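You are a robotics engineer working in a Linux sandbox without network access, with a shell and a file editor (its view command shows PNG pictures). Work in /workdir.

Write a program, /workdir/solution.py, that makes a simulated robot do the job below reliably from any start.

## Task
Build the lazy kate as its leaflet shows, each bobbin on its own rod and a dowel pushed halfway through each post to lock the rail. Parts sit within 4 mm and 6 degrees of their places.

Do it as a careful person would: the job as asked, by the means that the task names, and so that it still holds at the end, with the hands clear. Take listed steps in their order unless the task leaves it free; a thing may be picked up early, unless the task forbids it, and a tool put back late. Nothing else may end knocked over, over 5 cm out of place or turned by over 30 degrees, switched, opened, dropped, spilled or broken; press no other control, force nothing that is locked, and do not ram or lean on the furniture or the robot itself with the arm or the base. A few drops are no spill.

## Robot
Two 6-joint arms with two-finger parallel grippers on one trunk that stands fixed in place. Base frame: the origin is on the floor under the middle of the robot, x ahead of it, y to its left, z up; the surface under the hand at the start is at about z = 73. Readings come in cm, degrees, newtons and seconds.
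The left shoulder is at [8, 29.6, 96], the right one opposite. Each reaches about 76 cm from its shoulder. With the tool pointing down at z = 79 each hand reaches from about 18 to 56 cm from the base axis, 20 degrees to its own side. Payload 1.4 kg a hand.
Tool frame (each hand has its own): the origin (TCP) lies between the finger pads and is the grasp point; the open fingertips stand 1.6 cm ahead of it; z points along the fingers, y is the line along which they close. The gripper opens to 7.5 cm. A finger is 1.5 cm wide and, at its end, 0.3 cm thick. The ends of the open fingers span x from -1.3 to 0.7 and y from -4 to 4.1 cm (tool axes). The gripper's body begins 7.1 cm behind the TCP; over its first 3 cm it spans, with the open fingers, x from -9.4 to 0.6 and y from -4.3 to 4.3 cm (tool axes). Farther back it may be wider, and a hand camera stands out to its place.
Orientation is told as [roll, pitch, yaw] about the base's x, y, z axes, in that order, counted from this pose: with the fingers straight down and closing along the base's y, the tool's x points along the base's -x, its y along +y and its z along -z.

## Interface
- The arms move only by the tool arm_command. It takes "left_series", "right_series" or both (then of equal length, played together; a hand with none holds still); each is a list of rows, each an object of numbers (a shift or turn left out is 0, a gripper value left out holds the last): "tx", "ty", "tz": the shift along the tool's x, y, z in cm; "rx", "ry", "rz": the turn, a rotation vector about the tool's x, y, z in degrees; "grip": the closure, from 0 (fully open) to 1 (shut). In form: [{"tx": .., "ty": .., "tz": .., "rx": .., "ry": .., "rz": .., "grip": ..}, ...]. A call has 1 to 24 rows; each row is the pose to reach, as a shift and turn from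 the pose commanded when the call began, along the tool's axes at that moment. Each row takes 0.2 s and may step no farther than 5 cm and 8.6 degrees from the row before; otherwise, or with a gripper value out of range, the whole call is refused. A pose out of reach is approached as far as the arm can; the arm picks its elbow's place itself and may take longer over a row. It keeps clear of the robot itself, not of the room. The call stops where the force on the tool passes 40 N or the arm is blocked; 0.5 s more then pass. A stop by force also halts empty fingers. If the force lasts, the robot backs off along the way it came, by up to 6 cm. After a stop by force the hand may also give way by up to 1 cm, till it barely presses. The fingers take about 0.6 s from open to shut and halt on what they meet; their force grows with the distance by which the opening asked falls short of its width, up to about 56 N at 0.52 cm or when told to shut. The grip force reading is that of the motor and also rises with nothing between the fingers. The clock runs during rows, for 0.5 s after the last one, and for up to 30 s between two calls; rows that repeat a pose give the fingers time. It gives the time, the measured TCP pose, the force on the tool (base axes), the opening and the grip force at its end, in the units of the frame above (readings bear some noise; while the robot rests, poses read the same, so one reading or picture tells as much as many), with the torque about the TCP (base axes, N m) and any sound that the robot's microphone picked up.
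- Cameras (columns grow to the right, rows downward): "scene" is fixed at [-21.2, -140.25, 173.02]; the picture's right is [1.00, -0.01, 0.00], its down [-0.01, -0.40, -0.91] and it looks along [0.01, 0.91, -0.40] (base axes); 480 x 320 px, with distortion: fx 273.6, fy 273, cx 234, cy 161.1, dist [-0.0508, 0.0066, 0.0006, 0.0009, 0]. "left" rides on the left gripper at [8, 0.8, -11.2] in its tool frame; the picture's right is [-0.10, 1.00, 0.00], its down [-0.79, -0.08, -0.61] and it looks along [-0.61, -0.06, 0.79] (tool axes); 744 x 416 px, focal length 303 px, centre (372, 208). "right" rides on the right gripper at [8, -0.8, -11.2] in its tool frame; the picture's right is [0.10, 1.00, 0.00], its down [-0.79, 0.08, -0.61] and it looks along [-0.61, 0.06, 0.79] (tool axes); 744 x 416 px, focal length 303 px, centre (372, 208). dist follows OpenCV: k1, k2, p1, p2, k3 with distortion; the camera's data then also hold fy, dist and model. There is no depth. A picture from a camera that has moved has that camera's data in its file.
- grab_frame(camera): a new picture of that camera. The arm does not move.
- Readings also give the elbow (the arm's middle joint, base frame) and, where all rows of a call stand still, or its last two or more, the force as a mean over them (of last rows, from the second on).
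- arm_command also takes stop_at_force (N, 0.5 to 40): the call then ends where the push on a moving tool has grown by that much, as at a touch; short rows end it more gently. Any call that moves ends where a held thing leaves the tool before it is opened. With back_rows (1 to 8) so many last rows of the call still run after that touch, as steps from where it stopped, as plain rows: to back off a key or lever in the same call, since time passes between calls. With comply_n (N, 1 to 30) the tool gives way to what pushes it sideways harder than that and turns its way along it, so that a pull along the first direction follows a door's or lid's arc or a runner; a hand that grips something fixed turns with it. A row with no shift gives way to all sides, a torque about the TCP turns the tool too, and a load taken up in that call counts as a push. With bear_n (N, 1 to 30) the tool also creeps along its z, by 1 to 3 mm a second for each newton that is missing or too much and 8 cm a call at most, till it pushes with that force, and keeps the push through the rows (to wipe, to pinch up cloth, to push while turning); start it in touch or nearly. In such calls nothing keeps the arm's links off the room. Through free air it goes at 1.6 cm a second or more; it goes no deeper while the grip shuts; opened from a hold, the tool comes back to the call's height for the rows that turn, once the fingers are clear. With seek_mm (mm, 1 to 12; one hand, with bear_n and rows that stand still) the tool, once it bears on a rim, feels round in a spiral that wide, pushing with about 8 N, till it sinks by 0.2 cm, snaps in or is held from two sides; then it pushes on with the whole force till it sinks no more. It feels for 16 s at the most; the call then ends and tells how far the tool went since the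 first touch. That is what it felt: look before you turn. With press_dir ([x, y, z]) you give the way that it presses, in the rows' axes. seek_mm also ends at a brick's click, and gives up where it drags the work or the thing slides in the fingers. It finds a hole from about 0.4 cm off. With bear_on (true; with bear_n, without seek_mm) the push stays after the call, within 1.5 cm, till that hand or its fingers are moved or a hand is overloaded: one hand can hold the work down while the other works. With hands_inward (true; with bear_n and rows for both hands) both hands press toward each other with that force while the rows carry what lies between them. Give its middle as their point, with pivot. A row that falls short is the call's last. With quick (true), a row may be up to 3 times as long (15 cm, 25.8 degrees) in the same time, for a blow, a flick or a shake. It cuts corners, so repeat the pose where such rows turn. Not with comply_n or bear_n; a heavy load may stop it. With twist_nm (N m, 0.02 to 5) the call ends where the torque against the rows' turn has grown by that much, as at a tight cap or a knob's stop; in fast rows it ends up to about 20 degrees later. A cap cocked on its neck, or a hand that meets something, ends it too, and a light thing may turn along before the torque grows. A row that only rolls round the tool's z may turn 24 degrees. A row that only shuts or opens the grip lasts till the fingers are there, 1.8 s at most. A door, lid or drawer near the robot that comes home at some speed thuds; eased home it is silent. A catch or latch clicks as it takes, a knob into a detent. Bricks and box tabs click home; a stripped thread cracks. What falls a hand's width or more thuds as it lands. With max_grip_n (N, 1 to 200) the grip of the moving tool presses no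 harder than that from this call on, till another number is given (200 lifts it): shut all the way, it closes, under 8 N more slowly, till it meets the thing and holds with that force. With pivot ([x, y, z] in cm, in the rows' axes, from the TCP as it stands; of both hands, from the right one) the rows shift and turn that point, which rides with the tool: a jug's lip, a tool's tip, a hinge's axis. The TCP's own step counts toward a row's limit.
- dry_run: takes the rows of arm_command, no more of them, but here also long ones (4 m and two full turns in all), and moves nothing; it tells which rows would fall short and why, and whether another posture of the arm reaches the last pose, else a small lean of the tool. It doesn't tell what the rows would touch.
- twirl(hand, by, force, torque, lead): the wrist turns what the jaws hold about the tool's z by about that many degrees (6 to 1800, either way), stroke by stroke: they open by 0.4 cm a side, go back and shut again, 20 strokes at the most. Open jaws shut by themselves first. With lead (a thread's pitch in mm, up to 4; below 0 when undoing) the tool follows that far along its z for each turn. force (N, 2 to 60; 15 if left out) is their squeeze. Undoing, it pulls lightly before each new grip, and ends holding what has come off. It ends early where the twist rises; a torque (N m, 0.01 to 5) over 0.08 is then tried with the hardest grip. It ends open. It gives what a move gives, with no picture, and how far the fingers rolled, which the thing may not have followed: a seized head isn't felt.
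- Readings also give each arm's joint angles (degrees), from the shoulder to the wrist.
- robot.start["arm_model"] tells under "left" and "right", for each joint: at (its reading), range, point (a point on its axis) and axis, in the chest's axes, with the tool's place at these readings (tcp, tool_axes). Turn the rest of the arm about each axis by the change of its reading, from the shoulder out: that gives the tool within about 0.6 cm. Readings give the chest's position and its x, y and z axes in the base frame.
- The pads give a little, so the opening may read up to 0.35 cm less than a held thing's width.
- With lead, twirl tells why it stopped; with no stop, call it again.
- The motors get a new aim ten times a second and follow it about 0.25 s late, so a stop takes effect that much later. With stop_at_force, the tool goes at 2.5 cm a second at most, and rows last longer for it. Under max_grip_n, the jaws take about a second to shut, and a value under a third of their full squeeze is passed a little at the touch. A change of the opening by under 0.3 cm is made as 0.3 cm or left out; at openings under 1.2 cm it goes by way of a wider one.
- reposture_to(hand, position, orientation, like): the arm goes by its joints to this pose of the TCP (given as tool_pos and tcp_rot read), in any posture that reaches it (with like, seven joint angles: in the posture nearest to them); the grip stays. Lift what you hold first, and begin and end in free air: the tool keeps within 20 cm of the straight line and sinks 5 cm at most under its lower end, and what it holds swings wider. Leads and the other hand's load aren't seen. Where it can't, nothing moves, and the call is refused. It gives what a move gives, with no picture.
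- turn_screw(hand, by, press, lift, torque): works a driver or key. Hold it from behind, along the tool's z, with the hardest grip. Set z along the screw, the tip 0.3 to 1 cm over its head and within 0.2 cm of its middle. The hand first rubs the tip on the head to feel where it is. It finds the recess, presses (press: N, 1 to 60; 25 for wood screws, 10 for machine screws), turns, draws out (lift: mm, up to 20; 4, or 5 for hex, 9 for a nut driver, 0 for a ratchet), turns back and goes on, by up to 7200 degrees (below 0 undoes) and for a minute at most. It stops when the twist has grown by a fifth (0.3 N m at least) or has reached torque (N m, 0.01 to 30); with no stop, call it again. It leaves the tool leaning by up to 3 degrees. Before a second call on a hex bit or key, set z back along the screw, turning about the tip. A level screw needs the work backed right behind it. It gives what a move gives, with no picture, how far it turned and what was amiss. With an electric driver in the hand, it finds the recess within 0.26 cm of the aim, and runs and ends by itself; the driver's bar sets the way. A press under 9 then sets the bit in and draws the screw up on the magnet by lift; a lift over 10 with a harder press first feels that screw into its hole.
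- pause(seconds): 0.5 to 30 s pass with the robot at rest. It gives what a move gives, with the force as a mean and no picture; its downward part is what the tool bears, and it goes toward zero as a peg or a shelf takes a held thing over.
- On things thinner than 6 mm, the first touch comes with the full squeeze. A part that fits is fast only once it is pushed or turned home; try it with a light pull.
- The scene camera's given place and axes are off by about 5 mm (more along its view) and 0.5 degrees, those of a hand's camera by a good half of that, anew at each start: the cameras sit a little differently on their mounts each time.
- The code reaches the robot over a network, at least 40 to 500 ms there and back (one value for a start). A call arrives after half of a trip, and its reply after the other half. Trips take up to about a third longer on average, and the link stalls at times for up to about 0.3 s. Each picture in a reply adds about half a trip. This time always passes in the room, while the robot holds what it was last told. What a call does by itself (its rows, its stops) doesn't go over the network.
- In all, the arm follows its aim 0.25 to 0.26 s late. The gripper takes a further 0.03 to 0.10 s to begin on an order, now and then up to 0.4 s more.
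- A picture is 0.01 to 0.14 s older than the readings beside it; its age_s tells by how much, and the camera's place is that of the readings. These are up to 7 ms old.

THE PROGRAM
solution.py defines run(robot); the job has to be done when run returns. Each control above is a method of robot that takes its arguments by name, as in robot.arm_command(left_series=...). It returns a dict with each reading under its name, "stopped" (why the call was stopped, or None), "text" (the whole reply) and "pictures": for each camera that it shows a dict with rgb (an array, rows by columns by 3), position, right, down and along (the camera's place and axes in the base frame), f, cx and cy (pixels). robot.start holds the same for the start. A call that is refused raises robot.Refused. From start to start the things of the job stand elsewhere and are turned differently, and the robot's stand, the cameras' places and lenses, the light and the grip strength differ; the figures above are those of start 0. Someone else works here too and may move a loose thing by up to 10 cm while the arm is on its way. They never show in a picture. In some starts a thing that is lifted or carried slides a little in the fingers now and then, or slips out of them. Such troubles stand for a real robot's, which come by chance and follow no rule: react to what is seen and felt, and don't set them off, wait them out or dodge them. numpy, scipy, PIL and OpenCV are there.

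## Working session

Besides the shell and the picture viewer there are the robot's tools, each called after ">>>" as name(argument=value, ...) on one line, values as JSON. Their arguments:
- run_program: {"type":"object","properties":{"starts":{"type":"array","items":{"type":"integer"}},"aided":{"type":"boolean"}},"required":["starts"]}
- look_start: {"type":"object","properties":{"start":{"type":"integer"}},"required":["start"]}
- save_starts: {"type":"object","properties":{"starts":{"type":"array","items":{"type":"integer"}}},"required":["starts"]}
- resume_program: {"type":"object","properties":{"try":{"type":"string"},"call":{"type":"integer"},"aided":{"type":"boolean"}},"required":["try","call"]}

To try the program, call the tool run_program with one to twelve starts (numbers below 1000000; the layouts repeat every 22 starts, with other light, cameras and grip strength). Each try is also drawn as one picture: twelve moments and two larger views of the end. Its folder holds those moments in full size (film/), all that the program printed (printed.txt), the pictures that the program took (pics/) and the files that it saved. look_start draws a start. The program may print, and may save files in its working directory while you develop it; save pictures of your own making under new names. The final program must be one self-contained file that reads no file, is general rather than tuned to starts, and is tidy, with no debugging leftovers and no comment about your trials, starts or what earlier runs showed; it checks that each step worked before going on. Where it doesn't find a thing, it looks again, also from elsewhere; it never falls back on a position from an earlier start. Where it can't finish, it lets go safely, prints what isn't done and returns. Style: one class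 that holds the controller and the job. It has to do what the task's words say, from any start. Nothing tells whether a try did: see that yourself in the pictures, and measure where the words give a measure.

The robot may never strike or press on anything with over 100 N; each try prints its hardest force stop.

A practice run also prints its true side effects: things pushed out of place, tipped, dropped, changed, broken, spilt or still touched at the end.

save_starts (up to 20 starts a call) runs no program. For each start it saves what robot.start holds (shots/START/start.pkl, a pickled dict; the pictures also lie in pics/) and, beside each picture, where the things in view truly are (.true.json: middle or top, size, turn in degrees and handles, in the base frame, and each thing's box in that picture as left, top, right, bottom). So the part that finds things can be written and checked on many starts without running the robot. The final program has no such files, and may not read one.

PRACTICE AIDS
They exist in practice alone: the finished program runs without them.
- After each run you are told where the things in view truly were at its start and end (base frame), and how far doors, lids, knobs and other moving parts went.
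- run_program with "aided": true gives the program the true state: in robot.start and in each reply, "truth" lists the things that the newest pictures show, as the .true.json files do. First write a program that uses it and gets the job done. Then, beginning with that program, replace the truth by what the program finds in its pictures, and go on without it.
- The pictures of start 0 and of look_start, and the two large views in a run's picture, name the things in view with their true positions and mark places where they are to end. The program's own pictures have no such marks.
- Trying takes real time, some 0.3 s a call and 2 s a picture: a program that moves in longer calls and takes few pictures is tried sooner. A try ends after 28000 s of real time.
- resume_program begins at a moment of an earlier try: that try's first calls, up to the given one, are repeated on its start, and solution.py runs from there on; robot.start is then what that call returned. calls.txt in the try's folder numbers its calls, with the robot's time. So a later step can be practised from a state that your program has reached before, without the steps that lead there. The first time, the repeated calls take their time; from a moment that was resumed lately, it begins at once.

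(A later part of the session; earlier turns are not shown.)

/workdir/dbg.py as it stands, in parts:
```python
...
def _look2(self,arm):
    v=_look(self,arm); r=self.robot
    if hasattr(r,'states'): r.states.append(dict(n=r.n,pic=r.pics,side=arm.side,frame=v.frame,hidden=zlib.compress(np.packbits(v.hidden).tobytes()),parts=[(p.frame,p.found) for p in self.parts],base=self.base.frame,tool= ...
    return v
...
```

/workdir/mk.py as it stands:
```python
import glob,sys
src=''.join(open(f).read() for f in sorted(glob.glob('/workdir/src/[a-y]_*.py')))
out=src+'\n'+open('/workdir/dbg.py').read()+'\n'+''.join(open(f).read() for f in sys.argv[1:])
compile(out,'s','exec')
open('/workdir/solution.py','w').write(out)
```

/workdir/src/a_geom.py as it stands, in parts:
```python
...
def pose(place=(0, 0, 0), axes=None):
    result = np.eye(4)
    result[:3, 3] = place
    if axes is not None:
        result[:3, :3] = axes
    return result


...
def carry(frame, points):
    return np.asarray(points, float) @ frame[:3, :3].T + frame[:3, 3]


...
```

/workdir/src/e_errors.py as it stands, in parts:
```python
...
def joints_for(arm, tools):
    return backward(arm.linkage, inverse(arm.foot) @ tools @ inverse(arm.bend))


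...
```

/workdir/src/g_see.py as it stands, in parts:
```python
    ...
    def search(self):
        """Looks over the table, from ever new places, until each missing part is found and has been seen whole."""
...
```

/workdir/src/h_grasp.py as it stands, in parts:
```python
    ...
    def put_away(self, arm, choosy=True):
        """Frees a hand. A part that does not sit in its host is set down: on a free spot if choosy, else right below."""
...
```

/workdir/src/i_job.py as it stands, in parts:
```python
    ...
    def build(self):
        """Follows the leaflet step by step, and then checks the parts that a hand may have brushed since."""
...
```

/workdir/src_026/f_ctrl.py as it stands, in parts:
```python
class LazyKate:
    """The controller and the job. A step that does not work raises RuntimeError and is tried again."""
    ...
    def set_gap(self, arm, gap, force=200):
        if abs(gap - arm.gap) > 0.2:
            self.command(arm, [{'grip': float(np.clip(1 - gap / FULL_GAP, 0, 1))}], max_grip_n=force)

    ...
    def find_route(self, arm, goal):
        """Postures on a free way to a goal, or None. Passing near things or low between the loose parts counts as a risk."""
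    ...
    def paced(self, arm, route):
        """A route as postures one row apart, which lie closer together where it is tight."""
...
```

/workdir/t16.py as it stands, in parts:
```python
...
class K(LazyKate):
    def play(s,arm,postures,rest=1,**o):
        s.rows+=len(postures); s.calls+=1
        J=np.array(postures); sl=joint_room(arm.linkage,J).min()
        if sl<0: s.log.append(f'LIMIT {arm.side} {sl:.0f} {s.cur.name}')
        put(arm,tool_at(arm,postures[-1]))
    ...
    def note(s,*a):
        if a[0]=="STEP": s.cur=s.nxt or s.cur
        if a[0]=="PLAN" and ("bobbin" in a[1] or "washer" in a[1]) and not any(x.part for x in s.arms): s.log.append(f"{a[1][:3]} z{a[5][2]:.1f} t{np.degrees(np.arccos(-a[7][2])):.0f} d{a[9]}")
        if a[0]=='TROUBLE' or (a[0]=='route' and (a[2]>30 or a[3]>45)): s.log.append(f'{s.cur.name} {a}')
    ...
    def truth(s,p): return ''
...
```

```bash
cd /workdir && cat src/c_vision.py
```

```text
# ---------------------------------------------------------------- pictures

def tone(rgb):
    """Log brightness and two log colour ratios: their differences do not depend on light or colour cast."""
    red, green, blue = np.moveaxis(np.log(np.asarray(rgb, np.float32) + 12), -1, 0)
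    return np.stack([(red + green + blue) / 6, red - green, (red + green) / 2 - blue], -1)


TONES = {name: tone(rgb) for name, rgb in COLOURS.items()}


def make_view(picture):
    """A camera's picture with its lens and its pose (x right, y down, z along)."""
    rgb = np.asarray(picture['rgb'], np.float32)
    axes = Rotation.from_matrix(np.array([picture['right'], picture['down'], picture['along']]).T).as_matrix()
    return SimpleNamespace(rgb=rgb, tone=tone(cv2.GaussianBlur(rgb, (0, 0), 0.7)), focal=picture['f'],
                           centre=np.array([picture['cx'], picture['cy']]) - 0.5,
                           frame=pose(picture['position'], axes), hidden=np.zeros(rgb.shape[:2], bool))


def project(view, points):
    """Pixels and depths of points."""
    local = (points - view.frame[:3, 3]) @ view.frame[:3, :3]
    return local[..., :2] / np.maximum(local[..., 2:], 0.1) * view.focal + view.centre, local[..., 2]


def rays_of(view, pixels):
    flat = (np.asarray(pixels, float) - view.centre) / view.focal
    return unit(np.concatenate([flat, np.ones_like(flat[..., :1])], -1)) @ view.frame[:3, :3].T


def in_sight(view, pixels, margin=3):
    """Which pixels lie in the picture and not behind the fingers."""
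    height, width = view.hidden.shape
    inside = np.all((pixels > margin) & (pixels < (width - 1 - margin, height - 1 - margin)), -1)
    spots = np.where(inside[..., None], pixels + 0.5, 0).astype(int)
    return inside & ~view.hidden[spots[..., 1], spots[..., 0]]


def cast(bodies, origin, rays):
    """For each ray: the distance to the first solid, that solid's tone, and its label."""
    reach = np.full(len(rays), 1e3)
    tones = np.tile(TONES['room'], (len(rays), 1))
    owner = np.full(len(rays), -1)
    for index, thing in enumerate(bodies):
        for label, solid in enumerate(thing.solids, 100 * index):
            if solid.colour == 'hole':
                continue
            frame = thing.frame @ solid.frame
            offset = frame[:3, 3] - origin
            near = np.flatnonzero(offset @ offset - (rays @ offset) ** 2 < solid.half @ solid.half)
            if not len(near):
                continue
            start, way = -offset @ frame[:3, :3], rays[near] @ frame[:3, :3] + 1e-9
            low, high = (-solid.half - start) / way, (solid.half - start) / way
            enter, leave = np.minimum(low, high), np.maximum(low, high)
            if solid.kind == 'cylinder':
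                a, b = (way[:, :2] ** 2).sum(1), way[:, :2] @ start[:2]
                square = b * b - a * (start[:2] @ start[:2] - solid.half[0] ** 2)
                root = np.sign(square) * np.sqrt(np.abs(square))
                enter[:, :2], leave[:, :2] = ((-b - root) / a)[:, None], ((-b + root) / a)[:, None]
            enter, leave = enter.max(1), leave.min(1)
            hit = (enter < leave) & (enter > 0) & (enter < reach[near])
            reach[near[hit]], tones[near[hit]], owner[near[hit]] = enter[hit], TONES[solid.colour], label
    return reach, tones, owner


def solid_outline(solid, eye, spacing):
    """Points on a solid's edges as seen from eye, with tangents, outward ways and kinds, in its own frame.

    Kinds: 0 a silhouette, 1 a crease between two faces in view, 2 a hole's mouth.
    """
    half, bevel, found = solid.half, solid.bevel, []

    def add(points, tangents, outward, kind):
        found.append(np.column_stack([points, np.broadcast_to(tangents, points.shape),
                                      np.broadcast_to(outward, points.shape), np.broadcast_to(kind, len(points))]))

    def along(axis, least=2):
        length = max(half[axis] - bevel - 0.6 * spacing, 0.4 * half[axis])
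        return np.linspace(-length, length, int(np.clip(2 * length / spacing, least, 70)))[:, None] * np.eye(3)[axis]

    def ring(least):
        count = 2 * int(np.clip(np.pi * half[0] / spacing, least, 30))
        angles = (np.arange(count) + 0.5) * 2 * np.pi / count
        return np.column_stack([np.cos(angles), np.sin(angles), np.zeros(count)])

    if solid.kind == 'bore' and eye[2] > 0.2 * np.linalg.norm(eye):
        radial = ring(8)
        add(radial * half[0], cross(Z, radial), radial, 2)
    elif solid.kind == 'slot' and eye[2] > 0.2 * np.linalg.norm(eye):
        for axis in (0, 1):
            for side in (np.eye(3)[1 - axis], -np.eye(3)[1 - axis]):
                add(along(axis, 4) + side * half, np.eye(3)[axis], side, 2)
    elif solid.kind == 'block':
        for axis in range(3):
            for first in (np.eye(3)[axis - 1], -np.eye(3)[axis - 1]):
                for second in (np.eye(3)[axis - 2], -np.eye(3)[axis - 2]):
                    corner = (first + second) * (half - bevel)
                    facing = int((eye - corner) @ first > bevel) + int((eye - corner) @ second > bevel)
                    if facing == 1 or (facing == 2 and not bevel):
                        side = unit(cross(np.eye(3)[axis], eye - corner))
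                        side *= np.sign(side @ (first + second) + 1e-9)
                        add(along(axis) + corner + bevel * side, np.eye(3)[axis], side, facing - 1)
    elif solid.kind == 'cylinder':
        distance = np.linalg.norm(eye[:2])
        if distance > 1.05 * half[0]:
            toward, sine = np.r_[eye[:2], 0] / distance, half[0] / distance
            for sign in (-1, 1):
                side = sine * toward + sign * np.sqrt(1 - sine ** 2) * cross(Z, toward)
                add(along(2) + half[0] * side, Z, side, 0)
        radial = ring(6)
        for end in (Z, -Z):
            points = radial * (half[0] - bevel) + end * (half[2] - bevel)
            facing = (((eye - points) * radial).sum(1) > bevel).astype(int) + ((eye - points) @ end > bevel)
            side = unit(cross(cross(Z, radial), eye - points))
            side *= np.sign((side * (radial + end)).sum(1, keepdims=True) + 1e-9)
            keep = (facing == 1) | ((facing == 2) & (bevel == 0))
            add((points + 0.8 * bevel * side)[keep], cross(Z, radial)[keep], side[keep], facing[keep] - 1)
    return np.vstack(found) if found else np.zeros((0, 10))


def outline(view, bodies, scene, spacing=4.0):
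    """The edges of some bodies that a view should show within a scene, with the contrast expected across each.

    A pale edge before the leaflet or the room may have any contrast, and counts as a crease.
    """
    eye, rows = view.frame[:3, 3], [np.zeros((0, 15))]
    for thing in bodies:
        index = next(k for k, other in enumerate(scene) if other is thing)
        for label, solid in enumerate(thing.solids, 100 * index):
            frame = thing.frame @ solid.frame
            local = (frame[:3, 3] - eye) @ view.frame[:3, :3]
            if not solid.edges or np.any(np.abs(local[:2]) > local[2] * np.array([1.3, 0.75]) + 1.7 * solid.half.max()):
                continue
            edge = solid_outline(solid, carry(inverse(frame), eye), spacing * np.linalg.norm(local) / view.focal)
            rows.append(np.column_stack([carry(frame, edge[:, :3]), edge[:, 3:6] @ frame[:3, :3].T,
                                         edge[:, 6:9] @ frame[:3, :3].T, edge[:, 9],
                                         np.tile([*TONES[solid.colour], label, solid.bevel], (len(edge), 1))]))
    rows = np.vstack(rows)
    pixels, depth = project(view, rows[:, :3])
    keep = (depth > 2) & in_sight(view, pixels)
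    facing = np.linalg.norm(cross(rows[:, 3:6], unit(rows[:, :3] - eye)), axis=1)
    keep &= np.diff(np.floor(np.cumsum(np.minimum(1.3 * facing, 1))), prepend=0) > 0
    rows, pixels = rows[keep], pixels[keep]
    points, kind = rows[:, :3], rows[:, 9].astype(int)
    normal = unit(project(view, points + 0.01 * rows[:, 3:6])[0] - pixels)[:, ::-1] * (1, -1)
    normal *= np.sign(((project(view, points + 0.01 * rows[:, 6:9])[0] - pixels) * normal).sum(1, keepdims=True))
    count, distance = len(points), np.linalg.norm(points - eye, axis=1)
    beyond = pixels + (2 + 0.45 * rows[:, 14] * view.focal / distance)[:, None] * normal
    reach, tones, owner = cast(scene, eye, rays_of(view, np.vstack([pixels, beyond, pixels - 2 * normal])))
    reach = np.where(owner.reshape(3, count) == rows[:, 13], distance, reach.reshape(3, count))
    behind = tones[count:2 * count]
    contrast = rows[:, 10:13] - behind
    motley = np.all(behind == TONES['paper'], 1) | np.all(behind == TONES['room'], 1)
    kind[(kind == 0) & motley & (np.abs(contrast[:, 0]) < 0.2)] = 1
    contrast[kind == 2] = (-0.5, 0, 0)
    strength = np.linalg.norm(contrast, axis=1)
    keep = (reach[0] > distance - 0.45) & (reach.min(0) > distance - 1.0)
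    keep &= (kind == 1) | (strength > 0.12)
    contrast[kind == 1] = (1, 0, 0)
    return SimpleNamespace(points=points[keep], normal=normal[keep], kind=kind[keep], contrast=unit(contrast[keep]),
                           strength=np.where(kind == 1, 0.25, strength)[keep])


def sample(image, pixels):
    """The image at fractional pixels, given as rows by columns by 2."""
    return cv2.remap(image, pixels.astype(np.float32), None, cv2.INTER_LINEAR, borderMode=cv2.BORDER_REPLICATE)


def edge_scores(edges, steps):
    """How well steps in tone (edges by places by 3) match the contrast expected at each edge, from 0 to 1."""
    match = np.einsum('nsc,nc->ns', steps, edges.contrast)
    match = np.where(edges.kind[:, None] == 1, np.abs(match), np.maximum(match, 0))
    return match / (match + 0.25 * edges.strength[:, None] + 0.04)


def find_edges(view, edges, width):
    """Searches across each expected edge. Gives the pixel found and how sure it is."""
    pixels = project(view, edges.points)[0]
    offsets = np.arange(-width - 3, width + 3.1, 0.5)
    line = pixels[:, None] + offsets[:, None] * edges.normal[:, None]
    aside = edges.normal[:, None, ::-1] * (0.7, -0.7)
    tones = sample(view.tone, line)
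    colours = (sample(view.rgb, line + aside) + sample(view.rgb, line - aside) + sample(view.rgb, line)) / 3
    scores = edge_scores(edges, tones[:, 4:-8] - tones[:, 8:-4])
    peak = np.pad((scores[:, 1:-1] >= scores[:, :-2]) & (scores[:, 1:-1] > scores[:, 2:]), ((0, 0), (1, 1)))
    best = np.argmax(scores * peak * np.exp(-0.5 * (offsets[6:-6] / (1.3 * width)) ** 2), 1)
    rows = np.arange(len(best))
    window = colours[rows[:, None], best[:, None] + np.arange(1, 12)]
    step = window[:, :2].mean(1) - window[:, -2:].mean(1)
    slope = np.einsum('nsc,nc->ns', window[:, :-2] - window[:, 2:], step)
    slope = np.maximum(slope - 0.3 * slope.max(1, keepdims=True), 0) + 1e-6
    offset = offsets[best + 6] + slope @ np.linspace(-2, 2, 9) / slope.sum(1)
    found = pixels + offset[:, None] * edges.normal
    return found, (scores * peak)[rows, best] * in_sight(view, found)


def edge_slopes(view, edges, points, centre):
    """How far each edge moves across itself, in pixels, for each part of a twist of its body about a point."""
    local = (points - view.frame[:3, 3]) @ view.frame[:3, :3]
    inward = -(edges.normal * local[:, :2]).sum(1) / local[:, 2]
    slope = (np.column_stack([edges.normal, inward]) * view.focal / local[:, 2:]) @ view.frame[:3, :3].T
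    return np.hstack([slope, np.radians(cross(points - centre, slope))])


def thinned(edges, count):
    pick = np.linspace(0, len(edges.points) - 1, min(len(edges.points), count)).astype(int)
    return SimpleNamespace(**{name: values[pick] for name, values in vars(edges).items()})


def edge_support(view, edges, spots, stride):
    """How well a view supports each of many placings of some edges (edges by placings by 2)."""
    across = stride * edges.normal[:, None]
    scores = edge_scores(edges, sample(view.tone, spots - across) - sample(view.tone, spots + across))
    return np.where(edges.kind == 1, 0.3, 1.0) @ np.where(in_sight(view, spots), scores, 0.3)


def best_shift(view, edges, width):
    """The shift in pixels, up to a width, at which the expected edges match the picture best."""
    edges, stride = thinned(edges, 260), 1.5 if width < 12 else 2.5
    steps = np.arange(-(width // stride), width // stride + 1) * stride
    shifts = np.stack(np.meshgrid(steps, steps), -1).reshape(-1, 2)
    support = edge_support(view, edges, project(view, edges.points)[0][:, None] + shifts, stride)
    return shifts[np.argmax(support / len(edges.points) - 0.035 * ((shifts / width) ** 2).sum(1))]


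def fit_twist(sightings, centre, offset, spread, width):
    """The twist about a point that lays edges onto what views show, held to a prior.

    sightings: pairs of a view and edges. The prior puts the twist at -offset, with the covariance spread.
    Gives the twist, its covariance and, for each sighting, which edges were found where they should be.
    """
    found = [find_edges(view, edges, width) for view, edges in sightings]
    prior = np.linalg.inv(spread)
    twist, agree, information = np.zeros(6), [], prior
    for scale in np.geomspace(max(0.7 * width, 1.0), max(0.2 * width, 0.7), 5):
        information, pull, agree = prior.copy(), -prior @ (twist + offset), []
        motion = twisted(np.eye(4), twist, centre)
        for (view, edges), (pixels, sure) in zip(sightings, found):
            points = carry(motion, edges.points)
            miss = ((pixels - project(view, points)[0]) * edges.normal).sum(1)
            weight = np.clip((sure - 0.2) / 0.35, 0, 1) * np.array([1.0, 0.3, 1.5])[edges.kind]
            weight = weight / (1 + (miss / scale) ** 2) ** 2 / scale ** 2
            slopes = edge_slopes(view, edges, points, centre)
            information += slopes.T @ (slopes * weight[:, None])
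            pull += slopes.T @ (weight * miss)
            agree.append((np.abs(miss) < 1.2) & (sure > 0.3))
        twist = twist + np.linalg.solve(information, pull)
    return twist, np.linalg.inv(information), agree


def spread_of(shift, angle):
    """Covariance of a twist from its deviations."""
    return np.diag(np.r_[np.broadcast_to(shift, 3), np.broadcast_to(angle, 3)] ** 2.0)


def wobble(lever, shift, angle):
    """Covariance of the twist about a point when a body moves and turns about a pivot; lever leads from it there."""
    transfer = np.eye(6)
    transfer[:3, 3:] = np.radians(cross(np.eye(3), np.asarray(lever, float))).T
    return transfer @ spread_of(shift, angle) @ transfer.T


def share_found(sightings, agree):
    """The share of outline points that were found, creases left out, and how many were looked for."""
    flags = np.concatenate([ok[edges.kind != 1] for (_, edges), ok in zip(sightings, agree)] + [np.zeros(0, bool)])
    return (flags.mean() if len(flags) else 0.0), len(flags)


def fit_camera(view, bodies, scene, spread, search):
    """Corrects a view's pose by the edges of bodies whose places are known. search is in pixels."""
    guess = view.frame
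    result = SimpleNamespace(share=0.0, count=0, spread=spread)
    edges = outline(view, bodies, scene)
    if len(edges.points) < 20:
        return result
    right, down = best_shift(view, edges, search) / view.focal
    view.frame = view.frame @ pose(axes=turn(np.degrees([down, -right, 0]) * 0.85))
    for width in [w for w in (14, 9) if w < search] + [6, 4, 2.5, 2]:
        edges = outline(view, bodies, scene)
        if len(edges.points) < 20:
            break
        centre = view.frame[:3, 3]
        twist, result.spread, agree = fit_twist([(view, edges)], centre, -twist_between(guess, view.frame, centre),
                                                spread, width)
        view.frame = inverse(twisted(np.eye(4), twist, centre)) @ view.frame
        result.share, result.count = share_found([(view, edges)], agree)
    return result


def fit_body(views, thing, scene, frame, guess, spread):
    """Fits a body's pose to its edges in some views, beginning at a frame. spread, about its middle, holds it to a guess."""
    moved = body(thing.name, thing.solids, frame)
    scene = without(scene, [thing]) + [moved]
    result = SimpleNamespace(share=0.0, count=0, spread=spread, frame=frame)
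    for width in (7, 4.5, 3, 2, 2):
        sightings = [(view, outline(view, [moved], scene, 3.0)) for view in views]
        sightings = [(view, edges) for view, edges in sightings if len(edges.points) > 3]
        if not sightings:
            break
        centre = carry(moved.frame, thing.middle)
        offset = twist_between(guess, moved.frame, carry(guess, thing.middle))
        twist, result.spread, agree = fit_twist(sightings, centre, offset, spread, width)
        result.frame = moved.frame = twisted(moved.frame, twist, centre)
        result.share, result.count = share_found(sightings, agree)
    return result


def scan_body(views, thing, scene, centre, spread):
    """Tries many twists about a point, drawn from a spread. Gives the body's pose after the best, if it is clearly better."""
    scene = without(scene, [thing]) + [thing]
    sightings = [(view, thinned(outline(view, [thing], scene, 3.0), 130)) for view in views]
    sightings = [(view, edges) for view, edges in sightings if len(edges.points) > 3]
    if not sightings:
        return None
    random, best = np.random.default_rng(0), np.zeros(6)
    for scale, stride, count in ((1.5, 2.5, 4000), (0.3, 1.5, 600)):
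        twists = best + random.multivariate_normal(np.zeros(6), spread, count) * random.uniform(0, scale, (count, 1))
        twists[:2] = np.zeros(6), best
        turns, total = Rotation.from_rotvec(twists[:, 3:], degrees=True).as_matrix(), 0
        for view, edges in sightings:
            points = (turns @ (edges.points - centre).T).transpose(2, 0, 1) + centre + twists[:, :3]
            total = total + edge_support(view, edges, project(view, points)[0], stride)
        winner = np.argmax(total)
        best = twists[winner]
    return twisted(thing.frame, best, centre) if total[winner] > 1.06 * total[0] + 1 else None
```

```bash
cd /workdir && cat /tmp/a0.txt | cut -c1-200; python - <<'EOF'
s=open('/workdir/dbg.py').read()
s=s.replace("tool=arm.tool,gap=arm.gap))","tool=arm.tool,gap=arm.gap,truth=r.truth))")
open('/workdir/dbg.py','w').write(s)
EOF
cat > inj.py <<'EOF'

# practice only: lets parts fall on their way, to exercise the recovery
DROP={0:.5,1:.5,2:1,3:1,4:1,11:.5,12:1,13:1,14:1,15:1}; SKIP=range(5,11)
_travel=LazyKate.travel; _install=LazyKate.install; _join=LazyKate.join
def _join2(self,part,plan,stir):
    self.carrying=True
    try: return _join(self,part,plan,stir)
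    finally: self.carrying=False
def _travel2(self,arm,tool,may_park=True):
    p=arm.part
    if p and getattr(self,'carrying',0) and not hasattr(p,'dropped'):
        p.dropped=True; i=[q is p for q in self.parts].index(True)
        if self.rng.uniform()<DROP.get(i,0):
            route=self.find_route(arm,joints_for(arm,tool))
            if route is not None:
                P=self.paced(arm,route); P=P[:max(2,int(len(P)*self.rng.uniform(.15,.9)))]
                self.play(arm,P,rest=0); self.note('DROP',i,p.name,carry(p.frame,p.middle))
                arm.part=None; self.set_gap(arm,arm.gap+1.2); self.robot.pause(seconds=.5); arm.part=p; self.set_gap(arm,0)
    return _travel(self,arm,tool,may_park)
def _install2(self,part):
    i=[q is part for q in self.parts].index(True)
    if i in SKIP and not hasattr(part,'skipped'):
        self.search(); part.skipped=True
    elif part.attempts>(7 if part.through else 4) or any(hasattr(h,'skipped') for h in part.hosts):
        self.note('GIVE UP',i,part.name,self.truth(part)); part.skipped=True
        for a in self.arms:
            if a.part: self.put_away(a)
        if not part.found: part.found=True; part.frame=part.rest=pose((0,0,-40)); part.loose=False
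    else: return _install(self,part)
LazyKate.unseated=property(lambda s:[p for p in s.parts if not p.seated and not hasattr(p,'skipped')])
LazyKate.travel=_travel2; LazyKate.install=_install2; LazyKate.join=_join2
LazyKate.recheck_=LazyKate.recheck
LazyKate.recheck=lambda s,p:None if hasattr(p,'skipped') else s.recheck_(p)
def main(robot):
    k=LazyKate(robot); k.rng=np.random.default_rng(int(np.asarray(robot.start['pictures']['scene']['rgb']).sum())); k.build()
EOF
python mk.py inj.py; cp -r src src_027; python t16.py 1 | cut -c1-100
```

```text
The lazy kate is built.
1 | rows | 2138 | calls | 215 | looks | 301 | cpu 7 | rod ('route', 'left', 60, 50.6, 3) | was z1.1 
```

```bash
cd /workdir && ps aux | grep t32 | head -3; cat /tmp/a0.txt
```

```text
agent     9235  0.0  0.0   4320  2640 ?        S    05:19   0:00 grep t32
```

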